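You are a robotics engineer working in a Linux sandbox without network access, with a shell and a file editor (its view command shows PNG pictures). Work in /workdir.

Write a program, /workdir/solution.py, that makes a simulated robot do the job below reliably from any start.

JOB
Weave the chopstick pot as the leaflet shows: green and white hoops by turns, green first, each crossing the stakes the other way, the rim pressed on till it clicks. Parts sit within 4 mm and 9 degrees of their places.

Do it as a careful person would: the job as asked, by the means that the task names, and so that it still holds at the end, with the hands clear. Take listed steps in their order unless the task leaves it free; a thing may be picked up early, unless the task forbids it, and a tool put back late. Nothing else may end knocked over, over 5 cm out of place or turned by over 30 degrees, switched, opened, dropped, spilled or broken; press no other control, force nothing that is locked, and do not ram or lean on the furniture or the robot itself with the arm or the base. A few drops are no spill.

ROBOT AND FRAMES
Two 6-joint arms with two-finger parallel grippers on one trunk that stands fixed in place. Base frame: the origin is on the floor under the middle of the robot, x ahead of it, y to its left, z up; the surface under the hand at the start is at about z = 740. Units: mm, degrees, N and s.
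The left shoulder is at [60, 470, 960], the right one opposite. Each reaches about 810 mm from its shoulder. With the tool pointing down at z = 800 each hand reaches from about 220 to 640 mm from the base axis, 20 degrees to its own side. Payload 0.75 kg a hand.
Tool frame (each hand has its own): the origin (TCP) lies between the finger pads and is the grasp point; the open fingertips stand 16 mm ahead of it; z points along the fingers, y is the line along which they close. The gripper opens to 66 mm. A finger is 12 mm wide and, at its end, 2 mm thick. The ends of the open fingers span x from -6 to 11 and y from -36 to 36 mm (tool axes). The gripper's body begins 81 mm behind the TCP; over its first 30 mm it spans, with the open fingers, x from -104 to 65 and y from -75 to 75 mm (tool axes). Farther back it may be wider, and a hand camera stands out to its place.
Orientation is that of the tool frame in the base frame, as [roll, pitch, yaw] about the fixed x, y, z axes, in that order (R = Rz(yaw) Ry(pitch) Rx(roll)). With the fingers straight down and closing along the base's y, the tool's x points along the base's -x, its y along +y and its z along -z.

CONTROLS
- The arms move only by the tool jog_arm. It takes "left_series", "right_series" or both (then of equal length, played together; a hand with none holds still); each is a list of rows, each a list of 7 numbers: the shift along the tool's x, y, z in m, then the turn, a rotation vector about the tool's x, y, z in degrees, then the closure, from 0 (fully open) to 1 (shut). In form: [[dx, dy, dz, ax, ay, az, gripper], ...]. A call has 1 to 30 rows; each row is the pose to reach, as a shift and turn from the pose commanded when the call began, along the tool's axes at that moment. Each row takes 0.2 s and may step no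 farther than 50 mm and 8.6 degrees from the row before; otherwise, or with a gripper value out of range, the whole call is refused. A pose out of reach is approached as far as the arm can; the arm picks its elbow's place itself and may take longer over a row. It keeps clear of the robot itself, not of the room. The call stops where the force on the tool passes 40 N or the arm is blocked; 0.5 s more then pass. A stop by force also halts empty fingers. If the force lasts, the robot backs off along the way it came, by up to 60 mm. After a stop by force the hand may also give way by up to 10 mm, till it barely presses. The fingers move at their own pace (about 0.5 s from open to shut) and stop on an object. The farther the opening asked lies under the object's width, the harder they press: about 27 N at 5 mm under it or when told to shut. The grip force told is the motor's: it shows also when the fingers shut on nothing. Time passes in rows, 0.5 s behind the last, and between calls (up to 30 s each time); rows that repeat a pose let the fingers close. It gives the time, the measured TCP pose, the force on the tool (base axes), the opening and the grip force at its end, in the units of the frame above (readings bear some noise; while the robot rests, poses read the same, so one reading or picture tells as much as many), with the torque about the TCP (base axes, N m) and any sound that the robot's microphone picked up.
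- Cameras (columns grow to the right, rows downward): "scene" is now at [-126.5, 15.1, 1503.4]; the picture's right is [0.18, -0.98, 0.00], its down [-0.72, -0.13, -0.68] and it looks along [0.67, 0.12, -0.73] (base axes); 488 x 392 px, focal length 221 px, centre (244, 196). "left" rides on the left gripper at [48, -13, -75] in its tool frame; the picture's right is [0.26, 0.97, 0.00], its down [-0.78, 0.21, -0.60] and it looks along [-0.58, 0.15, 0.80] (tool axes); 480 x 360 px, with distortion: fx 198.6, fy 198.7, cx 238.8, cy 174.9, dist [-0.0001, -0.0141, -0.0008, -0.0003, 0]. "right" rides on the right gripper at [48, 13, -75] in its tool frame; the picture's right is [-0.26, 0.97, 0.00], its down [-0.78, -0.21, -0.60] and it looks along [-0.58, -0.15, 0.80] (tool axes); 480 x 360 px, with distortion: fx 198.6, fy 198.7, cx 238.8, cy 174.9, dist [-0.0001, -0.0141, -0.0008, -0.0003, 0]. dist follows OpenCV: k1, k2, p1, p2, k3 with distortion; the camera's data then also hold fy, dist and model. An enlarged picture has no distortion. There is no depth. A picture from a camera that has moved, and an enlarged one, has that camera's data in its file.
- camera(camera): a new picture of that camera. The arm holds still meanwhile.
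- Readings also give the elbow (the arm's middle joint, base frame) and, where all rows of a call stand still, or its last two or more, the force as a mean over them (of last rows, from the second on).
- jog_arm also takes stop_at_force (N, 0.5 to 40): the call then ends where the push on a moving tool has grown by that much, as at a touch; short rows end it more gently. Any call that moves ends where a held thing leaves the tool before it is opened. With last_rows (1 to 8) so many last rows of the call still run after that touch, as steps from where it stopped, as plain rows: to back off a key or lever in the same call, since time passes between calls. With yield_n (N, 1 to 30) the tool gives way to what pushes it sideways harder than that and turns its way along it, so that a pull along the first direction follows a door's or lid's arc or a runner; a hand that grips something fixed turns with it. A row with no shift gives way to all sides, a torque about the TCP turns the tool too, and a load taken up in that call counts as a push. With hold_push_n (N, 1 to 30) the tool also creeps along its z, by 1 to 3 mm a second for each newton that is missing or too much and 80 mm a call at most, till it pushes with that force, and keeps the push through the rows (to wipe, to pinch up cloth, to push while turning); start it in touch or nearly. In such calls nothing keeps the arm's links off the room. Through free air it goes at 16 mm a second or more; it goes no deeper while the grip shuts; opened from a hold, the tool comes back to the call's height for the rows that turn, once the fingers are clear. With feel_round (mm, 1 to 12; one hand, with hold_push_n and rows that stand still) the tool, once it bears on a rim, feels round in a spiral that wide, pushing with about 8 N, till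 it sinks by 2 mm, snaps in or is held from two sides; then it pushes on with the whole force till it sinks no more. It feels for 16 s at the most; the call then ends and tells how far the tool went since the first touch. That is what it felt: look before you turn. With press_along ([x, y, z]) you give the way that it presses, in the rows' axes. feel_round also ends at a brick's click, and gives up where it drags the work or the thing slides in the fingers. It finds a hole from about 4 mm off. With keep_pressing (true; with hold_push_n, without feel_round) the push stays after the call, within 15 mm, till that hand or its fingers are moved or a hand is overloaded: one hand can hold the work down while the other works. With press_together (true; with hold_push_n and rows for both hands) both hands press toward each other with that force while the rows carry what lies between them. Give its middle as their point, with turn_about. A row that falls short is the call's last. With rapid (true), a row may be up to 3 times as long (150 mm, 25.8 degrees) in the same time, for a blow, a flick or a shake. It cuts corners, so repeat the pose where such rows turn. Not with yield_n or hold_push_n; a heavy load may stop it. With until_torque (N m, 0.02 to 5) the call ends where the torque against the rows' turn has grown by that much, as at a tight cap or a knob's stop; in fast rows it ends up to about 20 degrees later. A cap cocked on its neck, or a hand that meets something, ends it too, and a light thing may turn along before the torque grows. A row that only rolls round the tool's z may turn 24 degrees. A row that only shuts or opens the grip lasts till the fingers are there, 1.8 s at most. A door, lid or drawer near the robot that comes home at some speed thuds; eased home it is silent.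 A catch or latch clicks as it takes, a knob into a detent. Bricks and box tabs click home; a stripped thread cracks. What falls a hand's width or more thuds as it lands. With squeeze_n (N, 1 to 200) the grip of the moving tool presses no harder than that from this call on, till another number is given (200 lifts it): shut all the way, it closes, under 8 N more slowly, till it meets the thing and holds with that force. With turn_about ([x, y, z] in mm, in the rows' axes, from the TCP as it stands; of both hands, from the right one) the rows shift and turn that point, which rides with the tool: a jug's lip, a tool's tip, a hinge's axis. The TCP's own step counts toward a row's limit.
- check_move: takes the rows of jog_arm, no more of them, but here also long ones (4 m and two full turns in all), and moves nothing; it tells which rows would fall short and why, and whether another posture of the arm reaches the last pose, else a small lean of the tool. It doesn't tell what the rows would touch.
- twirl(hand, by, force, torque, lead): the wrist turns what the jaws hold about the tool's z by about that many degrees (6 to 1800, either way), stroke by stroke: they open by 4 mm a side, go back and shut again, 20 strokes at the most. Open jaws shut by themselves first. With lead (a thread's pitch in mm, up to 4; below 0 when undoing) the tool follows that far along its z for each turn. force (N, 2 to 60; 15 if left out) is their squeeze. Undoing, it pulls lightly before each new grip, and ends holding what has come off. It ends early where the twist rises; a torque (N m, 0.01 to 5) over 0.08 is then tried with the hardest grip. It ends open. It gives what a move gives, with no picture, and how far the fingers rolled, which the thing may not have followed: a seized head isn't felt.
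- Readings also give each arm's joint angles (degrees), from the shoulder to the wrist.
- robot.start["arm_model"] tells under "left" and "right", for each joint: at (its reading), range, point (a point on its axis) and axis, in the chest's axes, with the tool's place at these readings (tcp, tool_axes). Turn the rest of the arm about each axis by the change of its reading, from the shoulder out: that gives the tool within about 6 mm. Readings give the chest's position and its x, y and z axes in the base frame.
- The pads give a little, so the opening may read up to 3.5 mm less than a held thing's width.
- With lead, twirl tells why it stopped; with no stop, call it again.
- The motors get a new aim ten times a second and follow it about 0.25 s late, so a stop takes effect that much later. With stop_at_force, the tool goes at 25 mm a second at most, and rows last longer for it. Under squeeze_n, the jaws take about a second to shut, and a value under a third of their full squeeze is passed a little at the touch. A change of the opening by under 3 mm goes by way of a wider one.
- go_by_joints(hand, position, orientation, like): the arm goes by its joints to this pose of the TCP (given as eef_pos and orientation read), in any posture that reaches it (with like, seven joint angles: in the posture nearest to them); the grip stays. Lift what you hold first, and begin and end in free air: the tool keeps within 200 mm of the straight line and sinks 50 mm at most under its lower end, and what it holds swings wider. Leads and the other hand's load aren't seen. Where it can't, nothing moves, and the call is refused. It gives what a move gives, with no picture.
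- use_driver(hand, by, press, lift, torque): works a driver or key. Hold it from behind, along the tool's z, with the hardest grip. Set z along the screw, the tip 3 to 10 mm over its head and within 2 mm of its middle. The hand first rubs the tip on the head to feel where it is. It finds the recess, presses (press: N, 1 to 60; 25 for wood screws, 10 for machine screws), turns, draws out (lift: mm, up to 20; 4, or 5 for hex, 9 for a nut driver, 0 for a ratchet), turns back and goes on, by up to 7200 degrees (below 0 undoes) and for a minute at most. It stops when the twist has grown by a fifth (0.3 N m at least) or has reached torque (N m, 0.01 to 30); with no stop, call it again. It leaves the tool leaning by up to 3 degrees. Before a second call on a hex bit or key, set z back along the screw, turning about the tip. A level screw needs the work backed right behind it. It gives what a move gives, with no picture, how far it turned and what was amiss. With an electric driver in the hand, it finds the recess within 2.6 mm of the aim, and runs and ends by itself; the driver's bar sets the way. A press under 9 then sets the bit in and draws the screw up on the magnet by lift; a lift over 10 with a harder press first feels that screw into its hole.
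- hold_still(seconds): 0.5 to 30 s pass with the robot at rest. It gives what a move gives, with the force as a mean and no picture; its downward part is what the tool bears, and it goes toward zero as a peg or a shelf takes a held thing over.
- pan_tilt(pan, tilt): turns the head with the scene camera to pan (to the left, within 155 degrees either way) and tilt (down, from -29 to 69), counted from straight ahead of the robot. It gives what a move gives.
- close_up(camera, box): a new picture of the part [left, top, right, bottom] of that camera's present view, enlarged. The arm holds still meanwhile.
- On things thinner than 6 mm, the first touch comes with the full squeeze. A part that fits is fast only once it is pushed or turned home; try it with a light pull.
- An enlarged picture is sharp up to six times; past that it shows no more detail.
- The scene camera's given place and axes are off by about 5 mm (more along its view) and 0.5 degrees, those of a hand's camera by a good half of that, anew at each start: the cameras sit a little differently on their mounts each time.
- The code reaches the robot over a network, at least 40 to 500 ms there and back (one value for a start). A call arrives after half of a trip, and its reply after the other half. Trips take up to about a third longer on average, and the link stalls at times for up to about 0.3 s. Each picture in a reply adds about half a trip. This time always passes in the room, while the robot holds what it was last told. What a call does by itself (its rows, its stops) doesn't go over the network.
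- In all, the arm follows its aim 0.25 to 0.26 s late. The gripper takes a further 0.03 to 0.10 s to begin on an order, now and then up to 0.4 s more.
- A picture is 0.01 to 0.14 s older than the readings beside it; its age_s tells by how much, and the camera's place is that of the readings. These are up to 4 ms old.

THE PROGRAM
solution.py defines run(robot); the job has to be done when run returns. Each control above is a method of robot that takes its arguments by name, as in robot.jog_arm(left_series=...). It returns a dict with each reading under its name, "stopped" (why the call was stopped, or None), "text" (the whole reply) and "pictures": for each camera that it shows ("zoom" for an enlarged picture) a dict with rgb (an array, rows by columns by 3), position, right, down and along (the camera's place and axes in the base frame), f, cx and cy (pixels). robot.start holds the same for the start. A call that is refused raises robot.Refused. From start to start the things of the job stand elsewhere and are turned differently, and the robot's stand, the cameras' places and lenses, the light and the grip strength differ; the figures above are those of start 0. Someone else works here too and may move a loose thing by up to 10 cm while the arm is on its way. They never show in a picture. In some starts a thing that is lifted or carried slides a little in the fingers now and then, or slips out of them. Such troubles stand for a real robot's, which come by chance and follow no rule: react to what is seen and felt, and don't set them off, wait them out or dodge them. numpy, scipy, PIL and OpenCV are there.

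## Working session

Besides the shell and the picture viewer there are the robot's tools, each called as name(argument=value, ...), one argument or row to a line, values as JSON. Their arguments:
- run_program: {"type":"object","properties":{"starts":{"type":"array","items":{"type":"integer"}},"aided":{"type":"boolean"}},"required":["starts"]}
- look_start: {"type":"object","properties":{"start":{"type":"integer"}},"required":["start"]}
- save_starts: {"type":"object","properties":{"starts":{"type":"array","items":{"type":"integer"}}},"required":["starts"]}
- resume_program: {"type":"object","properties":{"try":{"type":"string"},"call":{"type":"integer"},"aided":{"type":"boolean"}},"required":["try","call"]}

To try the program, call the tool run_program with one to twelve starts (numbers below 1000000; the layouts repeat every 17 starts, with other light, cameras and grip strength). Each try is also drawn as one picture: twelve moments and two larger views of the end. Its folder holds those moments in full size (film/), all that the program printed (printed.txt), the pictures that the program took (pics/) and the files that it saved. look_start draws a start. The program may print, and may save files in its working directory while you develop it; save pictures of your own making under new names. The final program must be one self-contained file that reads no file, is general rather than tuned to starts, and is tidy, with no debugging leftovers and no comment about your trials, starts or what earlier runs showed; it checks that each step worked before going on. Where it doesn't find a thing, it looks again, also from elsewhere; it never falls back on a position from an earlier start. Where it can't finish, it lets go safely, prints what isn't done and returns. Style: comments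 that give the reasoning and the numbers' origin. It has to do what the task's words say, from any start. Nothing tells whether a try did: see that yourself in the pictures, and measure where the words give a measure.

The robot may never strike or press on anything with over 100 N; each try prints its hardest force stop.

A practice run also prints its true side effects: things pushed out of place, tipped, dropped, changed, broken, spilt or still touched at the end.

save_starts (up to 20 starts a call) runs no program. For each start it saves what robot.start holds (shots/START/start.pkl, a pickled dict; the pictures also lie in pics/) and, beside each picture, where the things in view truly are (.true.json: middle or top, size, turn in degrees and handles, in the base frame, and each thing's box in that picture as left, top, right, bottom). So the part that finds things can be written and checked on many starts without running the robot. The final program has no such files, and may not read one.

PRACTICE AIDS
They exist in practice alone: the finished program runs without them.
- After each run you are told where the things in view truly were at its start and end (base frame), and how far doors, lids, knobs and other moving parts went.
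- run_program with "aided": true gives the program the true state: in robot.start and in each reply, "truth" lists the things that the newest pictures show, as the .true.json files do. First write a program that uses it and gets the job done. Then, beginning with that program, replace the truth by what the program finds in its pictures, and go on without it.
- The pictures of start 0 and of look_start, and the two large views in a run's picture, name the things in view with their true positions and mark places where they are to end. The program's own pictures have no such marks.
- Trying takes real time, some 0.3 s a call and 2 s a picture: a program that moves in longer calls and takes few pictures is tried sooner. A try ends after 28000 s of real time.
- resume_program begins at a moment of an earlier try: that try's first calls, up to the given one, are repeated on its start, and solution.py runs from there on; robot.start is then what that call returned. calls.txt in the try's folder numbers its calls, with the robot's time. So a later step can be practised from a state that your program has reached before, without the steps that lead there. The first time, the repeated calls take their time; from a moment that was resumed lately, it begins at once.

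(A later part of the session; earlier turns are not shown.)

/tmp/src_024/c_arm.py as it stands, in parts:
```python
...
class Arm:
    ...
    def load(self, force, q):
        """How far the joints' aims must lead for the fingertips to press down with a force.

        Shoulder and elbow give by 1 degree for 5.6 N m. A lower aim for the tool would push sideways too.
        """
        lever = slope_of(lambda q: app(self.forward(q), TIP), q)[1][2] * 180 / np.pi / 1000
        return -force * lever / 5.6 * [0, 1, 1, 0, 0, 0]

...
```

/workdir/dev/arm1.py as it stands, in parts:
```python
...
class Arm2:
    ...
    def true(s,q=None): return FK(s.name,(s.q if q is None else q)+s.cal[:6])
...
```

View /tmp/m.png

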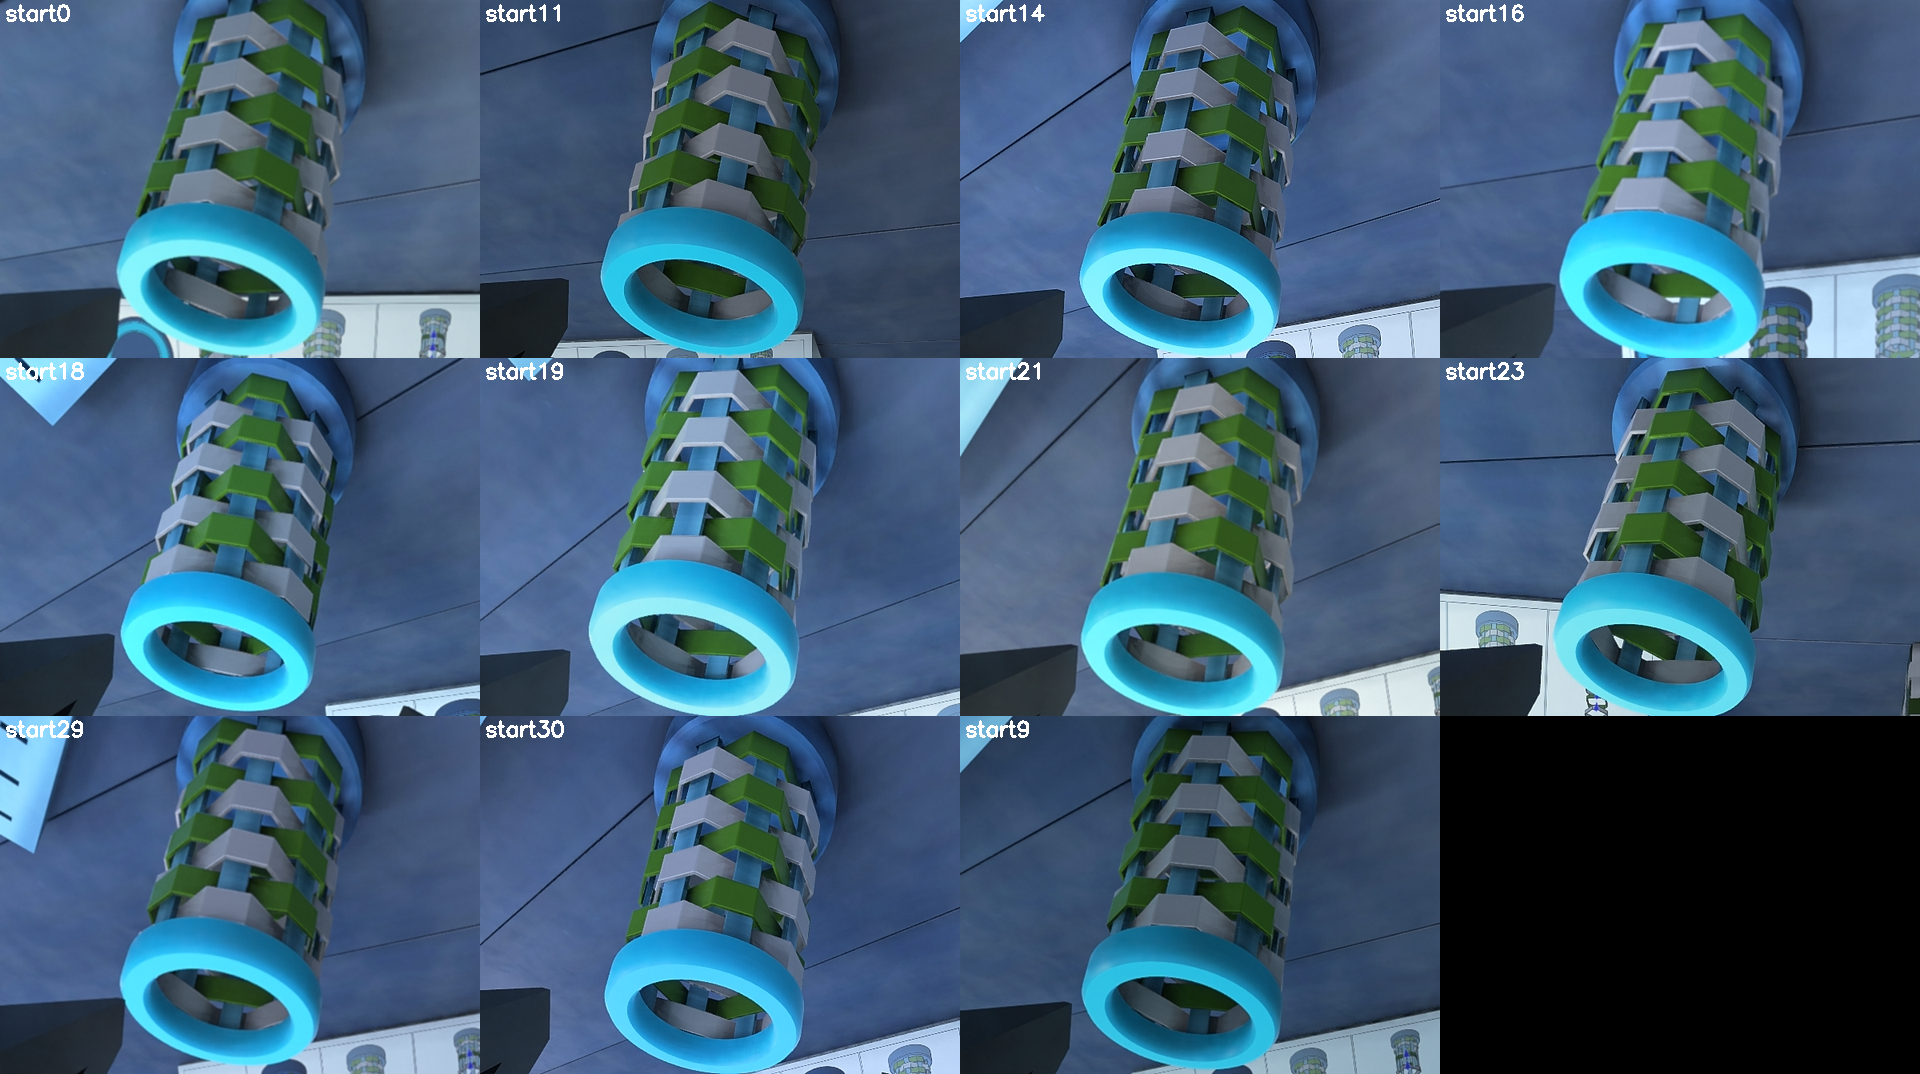

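```bash
cd /workdir; awk '$1>=455 && $1<=520' runs/024_start11/log.txt | grep -v "trim\|poised" | cut -c1-210 | head -50; echo; awk '$1>=35 && $1<=70' runs/024_start23/log.txt | grep -v "trim\|poised" | cut -c1-210 | head -30
```

```text
 455   966     see left green hoop [584.91 363.63 754.37   0.04   0.26  73.43] moved [-0.75  0.27  0.06 -0.03  0.07  0.03] 0.86 [ 2.05  0.1   0.12  2.75 -1.1  -5.16]
 457   970   at [-0.16  0.77  1.14 -0.16 -0.01 -0.03]
 460   974     held green hoop [-0.07  0.22  0.42 -0.53  0.23  0.01] 0.98 0.2
 460   974 --- step
 460   974 weave 2 green hoop 360 [-24.34  46.52  53.03  -2.11  81.61   6.66] side [ 20.26 -33.96   9.72]
 462   982     see left foot [507.51 252.61 766.11   0.13   0.04  17.84] moved [ 0.6  -0.69  0.05 -0.01 -0.03 -0.24] 0.85 [ 2.16  0.13  0.32  2.47 -1.21 -4.76]
 464   984     held green hoop [-0.    0.03 -0.44 -0.53  0.28  0.08] 0.93 0.2
 465   984     see left foot [507.19 252.42 766.07   0.03   0.02  18.12] moved [-0.3  -0.58 -0.25 -0.23  0.01  0.17] 0.85 [ 2.12  0.12  0.28  2.59 -1.1  -4.92]
 468   992     see left foot [507.22 252.28 766.09   0.12   0.02  17.91] moved [ 0.03  0.41 -0.16  0.23 -0.04 -0.08] 0.84 [ 2.15  0.1   0.28  2.46 -1.16 -4.74]
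 469   996    down [-0.8   0.1  -6.32  0.45  0.47  0.01] [-18.7  10.1  -4.2]
 470   996     see left foot [507.22 252.18 766.31   0.12   0.06  18.15] moved [-0.19 -0.36  1.37 -0.09  0.05  0.15] 0.82 [ 2.14  0.2   0.33  2.53 -1.25 -4.85]
 471   996     held green hoop [-0.   -0.05  0.13  0.19 -0.09 -0.07] 0.88 0.2
 471   996    seen [-0.48  0.02 -7.12  0.65  0.31 -0.24] -7.56 -6.67
 472  1001    deep [ -0.72   0.22 -12.08   1.03   0.76  -0.21] [-5.4  2.8  1.9]
 473  1003   !! left None ['heard: thud'] {'heard': 'thud'}
 474  1005 --- step
 475  1005     see left foot [507.55 252.39 766.09   0.14   0.03  18.  ] moved [ 0.51  0.66 -1.46  0.16 -0.03 -0.  ] 0.86 [ 2.16  0.1   0.27  2.42 -1.19 -4.68]
 475  1005     hoop 3 [ 1.93  0.24  0.18 -0.04 -0.58  0.1 ] 0.82
 475  1005 --- step
 475  1005   options [np.float64(inf), np.float64(inf), np.float64(inf), np.float64(213.0), np.float64(210.0), np.float64(220.0), np.float64(261.0)]
 475  1005 take white hoop right True lean 12.0 [ 30.33  59.07  62.69   4.92  48.32 -22.74]
 478  1020     see right white hoop [ 487.48 -172.35  754.51   -0.3     0.82    6.54] moved [-7.07 -3.7  -2.26 -0.5   1.32 -0.54] 0.83 [ 0.05 -0.3   1.18  0.54 -2.63  0.6 ]
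 480  1022     see right white hoop [ 485.27 -174.42  754.2     0.33    0.54    5.89] moved [-1.11 -1.55 -1.05  0.74 -0.46 -0.61] 0.66 [ 0.1  -0.49  1.39  0.44 -2.48  0.74]
 482  1027   at [-1.23 -0.51  0.43  0.05  0.    0.08]
 485  1030     held white hoop [-0.66 -1.24  0.73  2.02  1.02  0.7 ] 0.72 0.5
 485  1030 --- step
 485  1030 TROUBLE no way to lay the white hoop down
 485  1030 --- step
 487  1039 rise right [ 0.02  0.24  0.88 -0.09 -0.2  -0.03]
 487  1039 --- step
 490  1048     see left green hoop [485.48  92.7  751.99  -2.96   2.45  59.83] moved False 0.78 [ 2.03  0.11  0.22  2.89 -0.94 -5.36]
 492  1054     see left green hoop [374.81 288.72 749.76  -2.3   -4.65  10.71] moved False 0.86 [ 2.05  0.22  0.04  2.48 -0.73 -4.73]
 495  1063     see right white hoop [ 406.19 -283.36  753.07   -4.5     1.29   52.57] moved False 0.87 [-0.21  0.07  1.01  1.08 -2.56 -0.3 ]
 495  1063     see right white hoop [ 551.53 -361.41  754.23    1.07   -0.87   35.92] moved False 0.72 [ 0.26 -0.83  1.7   0.34 -2.32  1.15]
 499  1070     see right rim [643.66 -46.95 760.25  -0.8    1.03  -0.48] moved False 0.92 [ 0.13  1.26  0.24  0.32 -2.05  1.01]
 499  1070 --- step
 499  1070 lay down [495.   -20.   754.3    0.     0.   -35.78]
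 502  1080   down [-0.59  0.77 -0.84 -0.2  -0.19 -0.06] [-13.  -11.9   4.4]
 505  1083     see right white hoop [496.04 -18.39 754.17   0.57   0.63 -37.59] moved [ 0.28 -0.11  0.77  0.2   1.23 -1.25] 0.75 [ 0.33 -0.35  1.28  0.04 -2.42  1.56]
 505  1083 --- step
 505  1083   options [np.float64(inf), np.float64(inf), np.float64(58.0), np.float64(78.0), np.float64(75.0), np.float64(92.0), np.float64(126.0), np.float64(inf), np.float64(inf), np.float64(250.0), np.float64
 505  1083 take white hoop left False lean 17.96 [-51.7   67.88  45.25   5.95  51.61 -54.98]
 511  1107     see left white hoop [519.52   0.28 754.63   0.48   0.82 -31.73] moved [ 6.47 29.98  2.07 -0.14  0.25  5.79] 0.94 [ 2.03  0.33  0.04  2.64 -1.19 -5.12]
 513  1110     see left white hoop [520.45  -1.51 753.97  -0.88   1.1  -32.97] moved [ 1.12 -0.59 -1.56 -1.57  0.06 -1.21] 0.74 [ 1.91  0.35 -0.14  2.96 -1.11 -5.31]
 519  1124   at [-1.2  -1.4  -0.57  0.49 -0.24 -0.15]

  42   121     see left rack [305.43  48.95 768.14  -1.12   1.49  82.41] moved False 1.0 [-0.13  0.54 -0.62  0.99  0.91  1.79]
  42   121     see left white hoop [402.46 -85.22 758.91   2.73   2.3   70.97] moved False 0.91 [-0.12  0.63 -0.39  1.19  0.78  1.62]
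  42   121     see left white hoop [ 268.47 -156.24  761.26    2.46    0.4     0.52] moved False 0.85 [-0.13  0.5  -0.63  0.87  0.81  1.88]
  45   136     see right rim [ 560.26 -110.81  765.38   -2.      2.88   -4.28] moved False 0.86 [ 0.03  1.65 -0.13 -0.21 -0.1  -0.5 ]
  45   136     see right white hoop [ 556.03 -315.91  758.3     3.6    -0.62   48.72] moved False 0.86 [ 0.08  0.3   0.9  -0.7  -0.08  0.46]
  47   143     see right white hoop [ 265.01 -319.56  755.4     2.67   -3.33   51.58] moved False 0.93 [-0.01 -0.18  1.25 -0.64  0.4   0.15]
  47   143 --- step
  50   154     see left rack [303.27  44.02 772.86  -0.44   0.46  82.36] moved [-5.48  1.3   3.8  -0.09  0.66 -0.07] 1.0 [-0.13  0.63 -0.64  0.97  0.92  1.8 ]
  50   154 --- step
  50   154 drag foot left [550.49 145.36] [510. 265.] lean 5.0
  53   164 TROUBLE the foot is not where it was
  53   164 --- step
  55   172 rise left [ 0.02  0.5   0.37 -0.02 -0.17  0.01]
  55   172 --- step
  57   174     see left foot [593.58 210.29 766.05  -0.3    0.28  -4.04] moved [42.26 64.62  0.18 -0.36  0.29 -3.69] 0.84 [-0.12  0.56 -0.66  1.04  0.91  1.69]
  57   174 --- step
  57   174 drag foot left [593.58 210.29] [525. 280.] lean 5.0
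  59   182     see left foot [591.99 214.78 765.98  -0.21   0.05  -3.71] moved [-1.86  3.91 -0.73 -0.29  0.09  0.23] 0.93 [-0.13  0.43 -0.56  1.15  0.92  1.56]
  61   185     see left foot [591.68 214.88 765.98  -0.22   0.03  -3.74] moved [-0.16  0.07  0.25 -0.01 -0.06 -0.02] 0.89 [-0.13  0.46 -0.56  1.14  0.94  1.58]
  65   195   touch [-0.39  0.29  1.44 -0.04 -0.44  0.03] [-5.4  2.2 12.5]
  66   198   dragged [-2.03 -2.03  1.14  0.07 -1.19  0.2 ] [18.3 -9.1  3.1]
  69   205     see left foot [533.39 268.54 766.34  -0.13   0.67  -0.54] moved [ 8.28 -8.43  0.68 -0.19  0.66  3.11] 0.76 [-0.12  0.58 -0.67  1.    0.91  1.73]
  69   205 --- step
  69   205 take stake 7 lean 0.0 10 [-51.66  28.88  87.65  -1.    62.66 -45.87]
```

```bash
cd /workdir; awk '$1>=560 && $1<=600' runs/024_start27/log.txt | grep -v "trim\|poised" | cut -c1-210 | head -40; for r in runs/024_*; do grep -B3 "does not reach as planned" $r/log.txt | grep -v "^--" | grep "take\|see" | cut -c1-200; done | head -50
```

```text
 561  1093 --- step
 562  1093     see left foot [477.2  199.1  765.99   0.06  -0.15  20.23] moved [-0.01  0.03  0.18 -0.37 -0.16  1.36] 0.73 [-0.07 -0.35  0.8   1.27 -0.8   1.33]
 562  1093     hoop 5 [ 0.3  -1.87 -0.52 -0.05 -0.24 -0.14] 0.71
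 562  1093 --- step
 562  1093   options [np.float64(128.0), np.float64(inf), np.float64(132.0), np.float64(156.0), np.float64(138.0), np.float64(157.0), np.float64(49.0), np.float64(77.0), np.float64(106.0), np.float64(109.0)]
 562  1093 take white hoop right True lean 0.0 [38.65 63.97 51.21  5.75 65.29 -7.38]
 566  1111 TROUBLE the white hoop is not where it was
 566  1111 --- step
 568  1118 rise right [-0.    1.77 -0.43  0.02  0.07  0.01]
 568  1118 --- step
 574  1129 TROUBLE the white hoop is nowhere near its old place
 574  1129 --- step
 576  1131 rise right [-0.03  0.13  0.75  0.04 -0.2  -0.16]
 576  1131 --- step
 579  1141     see left rim [554.04  33.86 772.09   1.12   2.55  -3.9 ] moved False 0.84 [-0.17 -0.25  0.76  1.64 -0.86  0.62]
 583  1149     see left green hoop [307.52 479.36 755.73   2.21  -5.99  -0.07] moved False 0.81 [-0.12 -0.35  0.93  1.46 -0.81  1.  ]
 586  1157     see right white hoop [ 545.52 -306.18  758.33    0.83    0.86   18.03] moved False 0.95 [-1.61  0.06  1.2  -5.46 -1.35  4.81]
 588  1162     see right white hoop [ 316.16 -305.12  756.58    1.94   -0.44   20.26] moved False 0.94 [-1.3  -0.56  1.82 -5.63 -1.47  5.08]
 588  1162 --- step
 588  1162   options [np.float64(inf), np.float64(inf), np.float64(52.0), np.float64(85.0), np.float64(114.0), np.float64(111.0)]
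 588  1162 take white hoop right True lean 0.0 [ 26.21  30.77 118.52   5.63  30.92  -0.42]
 590  1171     see right white hoop [ 310.16 -297.37  754.48   -0.93   -0.74   22.72] moved [ 0.38  9.76 -2.34 -1.84 -0.49  1.08] 0.77 [-2.08 -1.2   2.26 -4.47 -1.34  2.07]
 592  1173     see right white hoop [ 311.22 -296.98  754.87   -1.04   -0.84   22.28] moved [-1.48 -0.07  2.52  0.04 -0.2   0.2 ] 0.78 [-2.01 -0.52  1.7  -4.78 -1.32  3.04]
 594  1177   at [-0.89  1.04  0.29  0.13  0.04  0.12]
 597  1180     held white hoop [ 0.39 -0.47  0.74 -1.1   0.39  0.12] 0.89 0.1
 597  1180 --- step
 597  1180 lay down [405.    40.   754.3    0.     0.   -23.96]
 403   827 take white hoop left False lean 19.64 [-45.68  77.15  27.32  -8.51  57.54 -90.67]
 405   843     see left white hoop [533.65 -42.59 754.62   0.51   0.4    6.79] moved [-8.52 -7.46  1.04  0.68  0.46 -0.64] 0.89 [ 2.05  0.24  0.    2.55 -1.21 -4.79]
 731  1612 take rim left False lean 15.0 [-38.78  77.04  26.19   9.3   66.92 -45.55]
 733  1619     see left rim [593.91  83.15 754.11  -0.01  -0.09  -0.15] moved [ 2.   -5.15 -1.34  0.11  0.04  0.13] 0.94 [ 2.06  0.4   0.17  2.52 -0.9  -4.77]
 447  1072 take white hoop left False lean 12.78 [ -65.18   75.67   29.01  -10.98   66.26 -105.14]
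 452  1095     see left white hoop [ 356.04 -149.11  755.77    1.73   -0.15   85.22] moved [  4.79 -38.64   1.77   1.05  -1.28   0.59] 0.86 [-0.06  0.55 -0.62  5.79 -2.8  -0.22]
 473  1161 take white hoop left False lean 0.0 [-57.51  77.48  24.19  -5.9   81.12  16.75]
 478  1180     see left white hoop [439.33   6.03 754.26  -0.33  -0.19 154.97] moved [-27.37 -23.54   0.34  -0.43   0.29   1.37] 0.85 [-0.05  0.47 -0.52  5.68 -2.68 -0.02]
 599  1270 take rim left True lean 22.0 [-42.09  77.51  26.71  14.4   57.21 -39.96]
 601  1279     see left rim [569.55  19.7  753.78  -0.3   -0.59  -0.45] moved [ 3.63 -3.23 -3.09 -0.29 -0.67  0.11] 0.82 [-0.11  0.28  0.17 -0.22  0.26  1.46]
 423   849 take white hoop left False lean 15.0 [-64.44  77.9   24.62   0.49  60.28  -8.63]
 425   865     see left white hoop [ 331.79 -151.82  754.68    0.58   -0.3    80.92] moved [-8.11 -4.97  1.44  0.41 -0.86 -2.51] 0.79 [-0.06  0.18  0.13  2.18  1.73 -1.91]
 744  1598 take white hoop left False lean 10.0 [-66.2   73.2   33.31  -4.63  61.37 -75.24]
 748  1612     see left white hoop [ 330.04 -139.48  754.66    0.68   -0.27  147.39] moved [-12.93   5.85  -0.33  -0.1   -0.56  -2.2 ] 0.82 [-0.04 -0.04  0.54  2.26  1.83 -1.71]
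 442   985 take white hoop left False lean 0.0 [-66.12  67.27  45.03   0.4   66.58 -26.46]
 445   994     see left white hoop [296.83 -97.48 754.38   1.28   0.47   2.25] moved [ 15.2  -23.34   0.66   1.47   0.43  -6.57] 0.92 [ 0.24  0.02  0.2  -0.43  0.7  -0.18]
 753  1760 take rim right True lean 12.0 [ 36.41  76.38  28.32 -12.19  69.54  52.05]
 756  1778     see right rim [564.92 -60.18 753.91  -0.08  -0.46   4.01] moved [ 6.71  1.15 -7.89 -0.69 -0.08 -0.25] 0.94 [ 2.97 -0.32  1.18  3.27 -2.77 -3.8 ]
 468  1077 take white hoop left False lean 0.0 [-61.    72.18  34.37  -2.98  71.11 116.81]
 474  1096     see left white hoop [384.55  -8.99 753.72   0.74  -2.19 -42.21] moved [19.9  13.11  1.08  2.28 -0.91  2.73] 0.86 [ 0.11  0.25  0.17  2.97  0.69 -1.6 ]
 544  1261 take white hoop left False lean 0.0 [-60.96  72.3   34.89  -3.19  70.56  -0.51]
 548  1276     see left white hoop [384.57  -7.65 755.12   0.32   1.14  82.35] moved [  0.63 -22.55   2.     1.73  -0.47   2.83] 0.92 [-0.04  0.39 -0.06  3.54  0.61 -2.71]
 709  1438 take rim left False lean 15.0 [-49.85  77.49  25.32   5.02  65.3  144.66]
 712  1448     see left rim [511.18  35.79 754.32  -0.28  -1.85  -4.08] moved [ 4.15 -2.31 -2.86  0.16 -1.62 -0.01] 0.91 [-0.12  0.45  0.    4.58 -0.91 -3.82]
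 545  1104 take white hoop left False lean 8.0 [-66.39  71.63  36.89   9.8   62.06 -41.37]
 550  1118     see left white hoop [347.02 -69.48 754.84  -0.25   0.98  16.41] moved [ -5.58 -20.71   1.06   1.12   2.03  -0.32] 0.92 [-0.35 -0.28  0.69 -2.65  1.54 -3.36]
 365   764 take white hoop left False lean 19.64 [-55.11  77.14  27.64   7.9   56.47 -84.45]
 368   780     see left white hoop [ 481.4  -102.51  755.78    1.77    0.42   74.38] moved [-13.3   -7.29   2.56   1.76  -0.66   2.6 ] 0.8 [-0.05  0.4  -0.6  -2.08 -0.11  1.56]
 388   840 take white hoop left False lean 8.0 [-55.83  72.83  34.06   7.11  68.21 128.93]
 394   860     see left white hoop [443.53  -0.19 754.6   -0.74  -1.6   35.95] moved [ -0.97 -16.76   1.06  -1.47  -2.73   2.2 ] 0.87 [-0.02  0.15 -0.26 -2.4   0.14  1.81]
 551  1248 take white hoop left True lean 12.0 [-55.86  70.22  39.94   8.49  59.1  -32.74]
 557  1271     see left white hoop [443.32  -2.94 754.62   0.23   0.9  -26.04] moved [ 13.7  -10.57   1.04   0.64   1.12   1.69] 0.8 [-0.04  0.33 -0.48 -2.12 -0.09  1.48]
```

```bash
cd /workdir; awk '$1>=790 && $1<=835' runs/024_start18/log.txt | grep -v "trim\|poised" | cut -c1-190 | head -24; echo; awk '$1>=756 && $1<=800' runs/024_start19/log.txt | grep -v "trim\|poised" | cut -c1-190 | head -24; cat dev/rim_bench.py
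```

```text
 792  1719     see right rim [585.11 -44.28 753.69   0.81  -0.46   0.11] moved [-2.7  11.44  4.52  1.23 -0.85 -0.08] 0.93 [ 1.8   0.08  1.12 -0.59 -2.58  2.37]
 794  1722     see right rim [583.6  -45.21 753.92   0.32  -0.39   0.34] moved [-1.   -0.15 -1.07 -0.45 -0.05  0.11] 0.84 [ 1.74 -0.23  1.45 -0.46 -2.52  2.12]
 800  1735   at [ 4.59 -1.22  2.12  0.14  0.69 -0.06]
 802  1738   at [ 1.83 -0.38  1.44  0.09  0.1   0.13]
 804  1741   at [ 2.03 -0.61  2.24  0.24  0.39  0.22]
 807  1745 TROUBLE the rim is not in the fingers
 807  1745 --- step
 809  1752 rise right [-0.01  1.79 -0.48  0.03  0.35 -0.1 ]
 809  1752 --- step
 811  1754     see right rim [588.67 -42.11 754.78   0.12  -0.07   0.16] moved [ 5.24  4.76  9.75  0.56 -0.61  0.17] 0.96 [ 1.94  0.78  0.61 -0.71 -2.54  2.9 ]
 811  1754 --- step
 811  1754   options [np.float64(inf), np.float64(158.0), inf, np.float64(146.0)]
 811  1754 drag rim right [588.67 -42.11] [525.  85.] lean 40.0
 813  1762     see right rim [585.29 -48.71 754.08  -0.13  -0.09  -0.73] moved [-2.71 -7.93 -5.99 -0.52 -0.01 -0.45] 0.89 [ 2.1  -0.02  1.12 -0.79 -2.75  3.6 ]
 815  1764     see right rim [584.71 -49.6  754.01  -0.03  -0.11  -0.45] moved [ 0.02 -0.47 -1.13  0.13 -0.04  0.29] 0.82 [ 2.1  -0.27  1.38 -0.85 -2.75  3.67]
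 819  1772   touch [-0.33  1.12  2.35 -0.21 -0.09 -0.17] [-0.5 -1.6 10.8]
 820  1777   dragged [-0.44 -5.42  0.42  0.43 -0.29  0.38] [-12.2 -16.4  12.3]
 825  1791     see left rim [534.01  78.17 756.73   0.4    0.93  -0.17] moved [ 6.98 -5.09  9.76 -0.14  0.31  0.2 ] 0.96 [-0.02  0.19  1.03  2.16  2.   -1.65]
 825  1791 --- step
 825  1791   options [np.float64(35.0)]
 825  1791 take rim left False lean 0.0 [-36.93  76.39  26.34  -2.16  74.07 -45.13]
 827  1796     see left rim [537.35  75.73 753.26  -1.15  -1.42  -0.76] moved [ 3.28 -2.05 -4.32 -1.   -1.36 -0.48] 0.9 [-0.   -0.13  0.99  2.08  2.21 -1.52]
 829  1798     see left rim [537.32  75.35 754.08   0.02  -1.36  -0.81] moved [-0.71  0.25  0.13  1.35  0.2   0.  ] 0.92 [ 0.02 -0.14  0.89  2.    2.09 -1.41]
 832  1805   at [ 1.18  0.83  1.05 -0.29  0.29  0.05]

 756  1778     see right rim [564.92 -60.18 753.91  -0.08  -0.46   4.01] moved [ 6.71  1.15 -7.89 -0.69 -0.08 -0.25] 0.94 [ 2.97 -0.32  1.18  3.27 -2.77 -3.8 ]
 756  1778 TROUBLE the right arm does not reach as planned
 756  1778 --- step
 758  1785 rise right [-0.02  1.3  -0.32  0.07 -0.12  0.15]
 758  1785 --- step
 758  1785   options [np.float64(inf), np.float64(113.0), np.float64(126.0), np.float64(155.0), np.float64(151.0)]
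 758  1785 take rim right True lean 22.0 [ 36.07  70.2   42.39 -16.26  49.62  36.06]
 760  1792     see right rim [564.41 -61.55 753.98  -0.18  -0.74   3.95] moved [-0.26 -1.7   0.26 -0.07 -0.26  0.02] 0.84 [ 3.05 -0.31  1.2   3.16 -2.75 -3.61]
 762  1795     see right rim [563.97 -61.91 754.06  -0.1   -0.28   4.24] moved [-0.49 -0.95 -0.43 -0.01  0.52  0.36] 0.85 [ 3.09 -0.35  1.22  3.15 -2.82 -3.46]
 764  1800   at [ 1.57 -0.95  1.29  0.29  0.01 -0.06]
 766  1804   at [ 1.94 -0.41  1.22  0.19  0.41  0.2 ]
 768  1807   at [ 2.19 -0.33  1.31  0.09  0.19 -0.06]
 771  1812 TROUBLE the rim is not in the fingers
 771  1812 --- step
 773  1819 rise right [ 0.01  1.58 -0.29 -0.05  0.22  0.2 ]
 773  1819 --- step
 775  1822     see right rim [558.62 -62.97 757.83  -1.44   1.06   4.77] moved [-5.25  1.79 13.19 -0.92  0.4   0.15] 0.86 [ 3.06  0.53  0.76  3.06 -2.66 -3.63]
 775  1822 --- step
 775  1822   options [np.float64(inf), np.float64(131.0), np.float64(110.0), np.float64(122.0), np.float64(158.0), np.float64(163.0)]
 775  1822 take rim right True lean 22.0 [32.93 69.62 42.13 -3.72 47.62  5.24]
 777  1830     see right rim [560.25 -66.03 753.44   1.17  -0.98   4.82] moved [ 1.57 -3.19 -6.22  1.11 -0.74  0.01] 0.95 [ 3.13 -0.23  1.17  2.9  -2.57 -3.57]
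 779  1834     see right rim [556.8  -64.93 753.71   0.65  -1.03   4.47] moved [-1.23  0.86 -2.13 -0.63 -0.29  0.07] 0.73 [ 3.25 -0.77  1.77  2.93 -2.44 -3.01]
 781  1839   at [ 6.21 -0.25  4.11 -0.26  1.27 -0.13]
 783  1842   at [ 0.12 -0.83  0.44  0.2   0.21  0.23]
exec(open('/workdir/dev/show.py').read().split("if __name__")[0])
arm=Arm.__new__(Arm); arm.shoulder=np.array([60,470,960.])
ims=[]
for run in sys.argv[1:]:
    R=load(run); first=[i for i,d in enumerate(R) if d['tag']=='hoop'][-1]
    i0=max(i for i in range(first) if R[i]['tag']=='see' and R[i]['kind']=='Pot')
    sees=[d for d in R[first:] if d['tag']=='see' and d['kind']=='Pot' and len(d['state']['rings'])==8]
    d0=sees[0]; P=d0['T0']; err=arm.backward(d0['tool'])-d0['q']
    out=[]
    for d in sees:
        v=mk(d); mount=inv(d['tool'])@d['pose']; old=v.pose; v.pose=arm.forward(d['q']+err)@mount
        pot=thing_of(d); pot.pose=P
        model=pot.model(v,P)
        T=scan(model,[P],nudges((5,.7),(5,.7)),.7)
        s=best_of([fit(pot.model(v,X),X,(3,3,.05,.02,.02,.03),(8,6,4,3,2,2)) for X in (T,P)])
        free=v.pose@inv(old)@d['T']
        tips=lambda X:app(inv(P)@X,[0,0,129])[:2]
        out.append('%d:%s|%s %.2f/%.2f'%(d['call'],tips(s.pose).round(1),tips(free).round(1),s.share,d['share']))
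        if d is sees[-1]:
            im=cv2.resize(v.rgb,None,fx=1,fy=1)
            for vv,mo,_ in pot.model(v,s.pose): draw(vv,moved(s.pose,mo(s.pose,vv)),1,im=im)
            ims.append(label(im,run+' %d'%d['call']))
    print(run,*out[:7],'...',out[-1],sep='  ')
save(tile(ims[:16],4))
```

```bash
cd /workdir; python3 - <<'EOF'
import json,glob
for s in range(17):
    seen={}
    for f in glob.glob(f'shots/{s}/**/*.true.json',recursive=True):
        d=json.load(open(f))
        for t in (d if isinstance(d,list) else d.get('things',d)):
            if isinstance(t,dict) and 'foot' in t.get('name',''): seen[t['name']]=t
    print(s,[(k,v.get('middle') or v.get('top')) for k,v in seen.items()])
EOF
grep -h "take rim" runs/024_*/log.txt | cut -c1-120; for r in runs/024_*; do grep -n "weave 8" $r/log.txt | cut -c1-150 | sed "s|^|$r |"; done
```

```text
0 [('wooden pot foot', None)]
1 [('wooden pot foot', None)]
2 [('wooden pot foot', None)]
3 [('wooden pot foot', None)]
4 [('wooden pot foot', None)]
5 [('wooden pot foot', None)]
6 [('wooden pot foot', None)]
7 [('wooden pot foot', None)]
8 [('wooden pot foot', None)]
9 [('wooden pot foot', None)]
10 [('wooden pot foot', None)]
11 [('wooden pot foot', None)]
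12 [('wooden pot foot', None)]
13 [('wooden pot foot', None)]
14 [('wooden pot foot', None)]
15 [('wooden pot foot', None)]
16 [('wooden pot foot', None)]
 809  1650 take rim left False lean 0.0 [-48.41  71.44  36.48   0.32  70.87  43.25]
 731  1612 take rim left False lean 15.0 [-38.78  77.04  26.19   9.3   66.92 -45.55]
 735  1625 take rim left False lean 15.0 [-39.51  77.8   25.2    9.5   67.41 133.62]
 826  1810 take rim left False lean 0.0 [ -8.08  32.67 115.57  -1.3   33.33  -7.18]
 778  1978 take rim left False lean 0.0 [-56.39  72.06  36.14  -5.78  74.35  30.09]
 599  1270 take rim left True lean 22.0 [-42.09  77.51  26.71  14.4   57.21 -39.96]
 615  1316 take rim left False lean 0.0 [-49.65  54.6   69.57  -0.04  54.97  -0.6 ]
 788  1704 take rim right True lean 22.0 [ 37.06  77.01  28.   -12.97  57.69  33.34]
 825  1791 take rim left False lean 0.0 [-36.93  76.39  26.34  -2.16  74.07 -45.13]
 753  1760 take rim right True lean 12.0 [ 36.41  76.38  28.32 -12.19  69.54  52.05]
 758  1785 take rim right True lean 22.0 [ 36.07  70.2   42.39 -16.26  49.62  36.06]
 775  1822 take rim right True lean 22.0 [32.93 69.62 42.13 -3.72 47.62  5.24]
 792  1863 take rim left False lean 0.0 [-66.99  68.06  44.57   1.47  66.49 -17.37]
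 852  2000 take rim left False lean 0.0 [-15.29  33.14 113.84   2.28  31.85   6.43]
 591  1384 take rim right True lean 0.0 [41.35 69.46 42.33 -3.64 70.49 77.15]
 613  1440 take rim left False lean 8.0 [-62.95  71.03  38.78   3.98  65.14 -43.53]
 642  1543 take rim right True lean 12.0 [34.42 68.28 43.6  -6.29 57.   31.89]
 658  1587 take rim left False lean 0.0 [-46.62  63.5   53.31  -0.23  62.88  -5.93]
 748  1497 take rim left True lean 22.0 [-44.51  74.8   33.28  18.49  59.56 -60.38]
 766  1540 take rim left False lean 0.0 [-13.15  33.02 115.81  -3.14  31.52  -8.86]
 709  1438 take rim left False lean 15.0 [-49.85  77.49  25.32   5.02  65.3  144.66]
 714  1454 take rim left True lean 22.0 [-51.27  73.64  35.36  13.5   53.55 -42.23]
 734  1503 take rim left False lean 0.0 [-14.57  32.66 115.68  -4.22  33.05   4.61]
 713  1461 take rim left False lean 15.0 [-64.97  68.46  44.73  12.04  49.91 -32.17]
 702  1609 take rim left False lean 0.0 [-52.94  75.02  29.75   2.2   74.75  39.49]
runs/024_start0 810: 826  1679 weave 8 rim 360 [-38.28  39.69  65.99  -0.91  71.61  16.03] side [ 4.24 36.58  4.3 ]
runs/024_start11 691: 751  1656 weave 8 rim 480 [-32.03  54.7   39.6   -4.06  99.92   4.08] side [ 4.56 36.95  7.33]
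runs/024_start11 790: 836  1829 weave 8 rim 510 [-23.4   40.27  64.13  -3.04  76.47 -16.48] side [  4.72 -37.23   5.58]
runs/024_start14 740: 790  2006 weave 8 rim 360 [-47.17  36.25  70.9   -6.29  74.19  14.82] side [ 4.38 37.61  7.11]
runs/024_start16 605: 624  1331 weave 8 rim 690 [-33.86  39.02  65.77  -0.61  74.89   8.11] side [ 4.23 37.55  8.11]
runs/024_start18 790: 835  1808 weave 8 rim 630 [-43.89  39.5   65.57  -2.11  70.23  -9.36] side [  4.25 -38.12   6.37]
runs/024_start19 777: 809  1900 weave 8 rim 420 [-50.11  40.49  63.59   4.2   75.2  -14.77] side [  3.64 -37.14   6.21]
runs/024_start19 835: 861  2017 weave 8 rim 390 [-48.66  41.38  61.42   1.64  74.94  18.9 ] side [  3.42 -37.96   7.31]
runs/024_start21 575: 628  1474 weave 8 rim 360 [-52.23  30.33  80.44  -3.38  59.35  -5.61] side [ 4.31 36.48  6.92]
runs/024_start23 619: 669  1615 weave 8 rim 390 [-18.9   42.52  60.03   1.21  77.11  -7.06] side [  4.73 -37.08   6.7 ]
runs/024_start27 721: 778  1563 weave 8 rim 630 [-27.66  42.22  59.96  -3.44  78.21  -4.12] side [  4.81 -37.91  11.85]
runs/024_start29 703: 745  1523 weave 8 rim 360 [-34.77  40.95  62.23  -3.41  77.76 -12.26] side [  5.15 -37.81   8.16]
runs/024_start30 685: 726  1486 weave 8 rim 660 [-53.33  31.61  79.79  -0.04  50.4    9.12] side [ 3.68 36.68  7.72]
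runs/024_start9 659: 715  1633 weave 8 rim 390 [-44.31  39.87  65.24   0.62  72.88  -6.79] side [ 4.01 36.37  5.57]
```

```bash
cd /workdir; awk '$1>=778 && $1<=850' runs/024_start27/log.txt | grep -v "trim" | cut -c1-170 | head -60; grep -h "  rim \[" runs/024_start{0,9,11,14,16,18,19,21,23,29,30}/log.txt | cut -c1-100
```

```text
 778  1563     held rim [ 1.    1.33 -5.85  1.43  0.7   2.36] 0.91 11.5
 778  1563 --- step
 778  1563 weave 8 rim 630 [-27.66  42.22  59.96  -3.44  78.21  -4.12] side [  4.81 -37.91  11.85]
 780  1570     see left foot [476.2  202.08 766.19  -0.06  -0.6   18.93] moved [ 2.45 -0.14  1.25 -0.54 -0.87  0.12] 0.5 [-0.09 -0.2   0.82  1.31 -0.5   1.24]
 782  1572     held rim [ 0.32  0.18  0.92  0.46  1.34 -3.63] 0.86 11.5
 783  1572     see left foot [476.59 199.71 765.19   0.69  -0.21  22.27] moved [-2.6   1.18 -2.27  1.47  0.52  3.61] 0.46 [-0.01 -0.26  0.7   1.07 -0.98  1.65]
 789  1586     see left foot [476.09 199.51 765.84   0.28  -0.22  22.87] moved [-0.49 -0.34 -0.64 -0.41  0.16  0.46] 0.44 [-0.05 -0.47  0.78  1.16 -0.91  1.46]
 789  1586      poised [ 1.58 -0.57] 16.84
 792  1592     see left foot [476.63 199.68 765.76   0.31  -0.15  22.24] moved [ 0.03 -0.08  0.46 -0.02  0.14 -0.75] 0.49 [-0.07 -0.4   0.76  1.26 -0.96  1.29]
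 792  1592      poised [-0.35 -0.34] 13.7
 792  1592    poised [ 0.9   0.1  13.69  1.22 -1.58  0.71]
 793  1595    down [ 0.41 -0.66 -1.86  0.08 -0.11  0.7 ] [-6.1  1.3  0.8]
 794  1595     held rim [-0.    0.34 -0.76 -1.65 -0.41 -0.97] 0.83 11.5
 794  1595    seen [-0.03 -0.29 -2.55 -1.55 -0.55 -0.18] -3.57 -1.51
 795  1597    down [ 0.05 -0.02 -5.15 -1.66 -0.33  0.03] [-12.9   7.9   0.6]
 796  1597     held rim [-0.38  0.09 -1.73 -1.25 -2.36 -5.26] 0.8 11.5
 796  1597    seen [-0.23  0.08 -6.94 -2.88 -2.72 -5.17] -9.53 -4.28
 798  1601     held rim [ 0.1  -0.5   0.02  2.16 -0.21 -0.24] 0.83 11.5
 799  1601     see left foot [477.55 199.79 765.63   0.31  -0.    21.88] moved [ 0.35 -0.31 -0.01 -0.    0.24 -0.5 ] 0.48 [-0.09 -0.4   0.78  1.36 -1.    1.11]
 804  1613     see left foot [475.86 200.48 765.65   0.3   -0.33  23.32] moved [ 0.09  0.32  0.26 -0.19 -0.54  1.63] 0.43 [-0.06 -0.38  0.8   1.25 -0.81  1.36]
 804  1613      poised [ 1.77 -0.52] 16.09
 806  1616     see left foot [472.94 203.86 766.15  -0.65  -0.39  20.93] moved [ 0.72 -2.02  3.03 -2.12 -0.11 -3.02] 0.59 [-0.24 -0.24  0.97  1.82 -0.05  0.43]
 806  1616      poised [ 1.35 -3.4 ] 14.98
 808  1619     see left foot [471.26 206.41 766.12  -0.95  -0.42  21.05] moved [-0.28  0.25  2.1  -0.92 -0.01 -0.41] 0.67 [-0.36 -0.05  1.    2.21  0.22 -0.31]
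 808  1619      poised [ 0.89 -2.35] 14.03
 814  1631     see left foot [470.45 207.55 766.11  -1.17  -0.46  20.28] moved [ 0.42  0.47  1.7  -0.45 -0.18 -0.84] 0.55 [-0.37  0.17  0.97  2.22  0.32 -0.38]
 814  1631      poised [ 1.24 -1.34] 15.4
 819  1641     see left foot [470.08 208.61 766.49  -1.08  -0.58  20.07] moved [ 0.22  1.25  1.49  0.05 -0.23 -0.17] 0.5 [-0.35  0.33  0.94  2.15  0.28 -0.31]
 819  1641      poised [ 0.54 -1.42] 13.68
 821  1645     see left foot [469.6  208.98 766.51  -1.16  -0.58  19.94] moved [ 0.09  0.14  0.56 -0.15 -0.08 -0.07] 0.49 [-0.34  0.39  0.93  2.13  0.33 -0.23]
 821  1645      poised [ 0.53 -0.56] 16.23
 821  1645    poised [ 2.02  1.12 16.16  1.14 -1.3   0.04]
 822  1648    down [-0.15 -0.13 -3.51 -0.31  0.17  0.06] [-4.7  1.5  1.5]
 823  1648     held rim [-0.06  0.03  0.48  0.9   0.39 -0.21] 0.85 11.5
 823  1648    seen [ 0.26 -0.33 -2.99  0.62  0.64 -0.14] -3.58 -2.39
 824  1651    down [-1.49 -1.39 -7.71 -0.02  1.29 -0.24] [-13.8   7.5  -2.2]
 825  1651     held rim [ 0.08 -0.1   0.29  0.65  0.41 -4.04] 0.88 11.5
 825  1651    seen [-1.07 -1.33 -7.33  0.62  1.7  -4.19] -8.46 -6.19
 825  1651    deep [-1.07 -1.33 -7.33  0.62  1.7  -4.19] [-13.8   7.5  -2.2]
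 827  1656 --- step
 829  1658   rim [-2.66  3.71 -5.1  -0.19 -5.52 -0.  ] 0.77
 833  1666   press 10 0 [-1.    0.37 -1.16 -0.19 -0.51  0.34] [ 4.7 -3.  14.6] 
 835  1668   rim [-1.23 -1.9   3.36 -5.22 -8.63  0.03] 0.73
 839  1675   press 10 12 [ 0.66 -0.11  4.12 -0.09  0.58  0.2 ] [-4.2  3.2  8. ] 
 841  1677   rim [ 1.75  1.29 -2.86  0.89 -8.36  0.99] 0.74
 846  1688   press 10 -12 [-2.71  0.73 -1.82 -0.32 -0.92  0.19] [ 1.5 -0.6 12.7] 
 848  1690   rim [ 0.43 -0.41 -0.41  3.25 -5.75  4.01] 0.71
 845  1715   rim [ 0.04 -0.56 -0.3  -2.05  0.31 -3.98] 0.74
 851  1725   rim [ 0.06  0.24 -1.04 -2.05  0.09 -4.  ] 0.78
 752  1708   rim [-0.26 -0.31 -4.36 -0.2  -1.93  0.09] 0.78
 758  1720   rim [-0.05  0.   -0.29 -0.37 -1.97  4.45] 0.83
 764  1731   rim [ 0.23  0.24  0.08 -0.44 -1.31 -0.44] 0.87
 770  1742   rim [ 1.78 -2.28  1.39 -2.12 -0.65 -0.01] 0.84
 855  1868   rim [ 0.22  1.27  1.42  0.21 -0.68 -0.13] 0.81
 861  1878   rim [-0.1   0.74 -0.12 -0.03  0.53  3.56] 0.8
 807  2047   rim [-1.03 -0.28 -0.97 -1.42 -0.33 -0.01] 0.83
 813  2059   rim [ 1.18 -1.47 -0.85 -2.05 -0.01 -3.09] 0.83
 637  1357   rim [-0.43 -0.33  0.46 -0.37 -1.39  4.46] 0.73
 643  1367   rim [ 2.74  0.66 -0.6  -0.28  0.05  0.15] 0.8
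 930  1996   rim [-1.15 -2.25 -0.08 -2.2   1.26 -4.01] 0.75
 937  2009   rim [-0.77  0.22 -0.59 -1.29 -1.27  4.11] 0.76
 877  2054   rim [-1.96  1.35  0.85 -1.17 -1.85  0.  ] 0.8
 884  2068   rim [-0.12 -0.27 -0.98 -0.63 -1.96 -4.  ] 0.83
 642  1505   rim [ 0.64  0.13  0.74 -0.52  0.45  0.22] 0.75
 648  1516   rim [-0.58  0.37 -1.25 -1.67 -0.96 -0.29] 0.74
 683  1646   rim [-0.1  -0.65  3.5  -0.19  0.49 -0.49] 0.82
 689  1657   rim [ 0.1  -0.76 -2.8  -0.29 -1.   -0.27] 0.84
 770  1572   rim [ 0.22 -1.31 -5.03 -0.85 -1.15 -3.73] 0.76
 777  1584   rim [ 1.54 -1.8   1.99 -1.2  -0.95 -1.04] 0.75
 743  1520   rim [ 1.78 -3.98  1.   -0.47 -0.53  4.05] 0.83
 749  1530   rim [ 0.16 -0.25 -1.05 -0.26 -0.59  0.  ] 0.84
```

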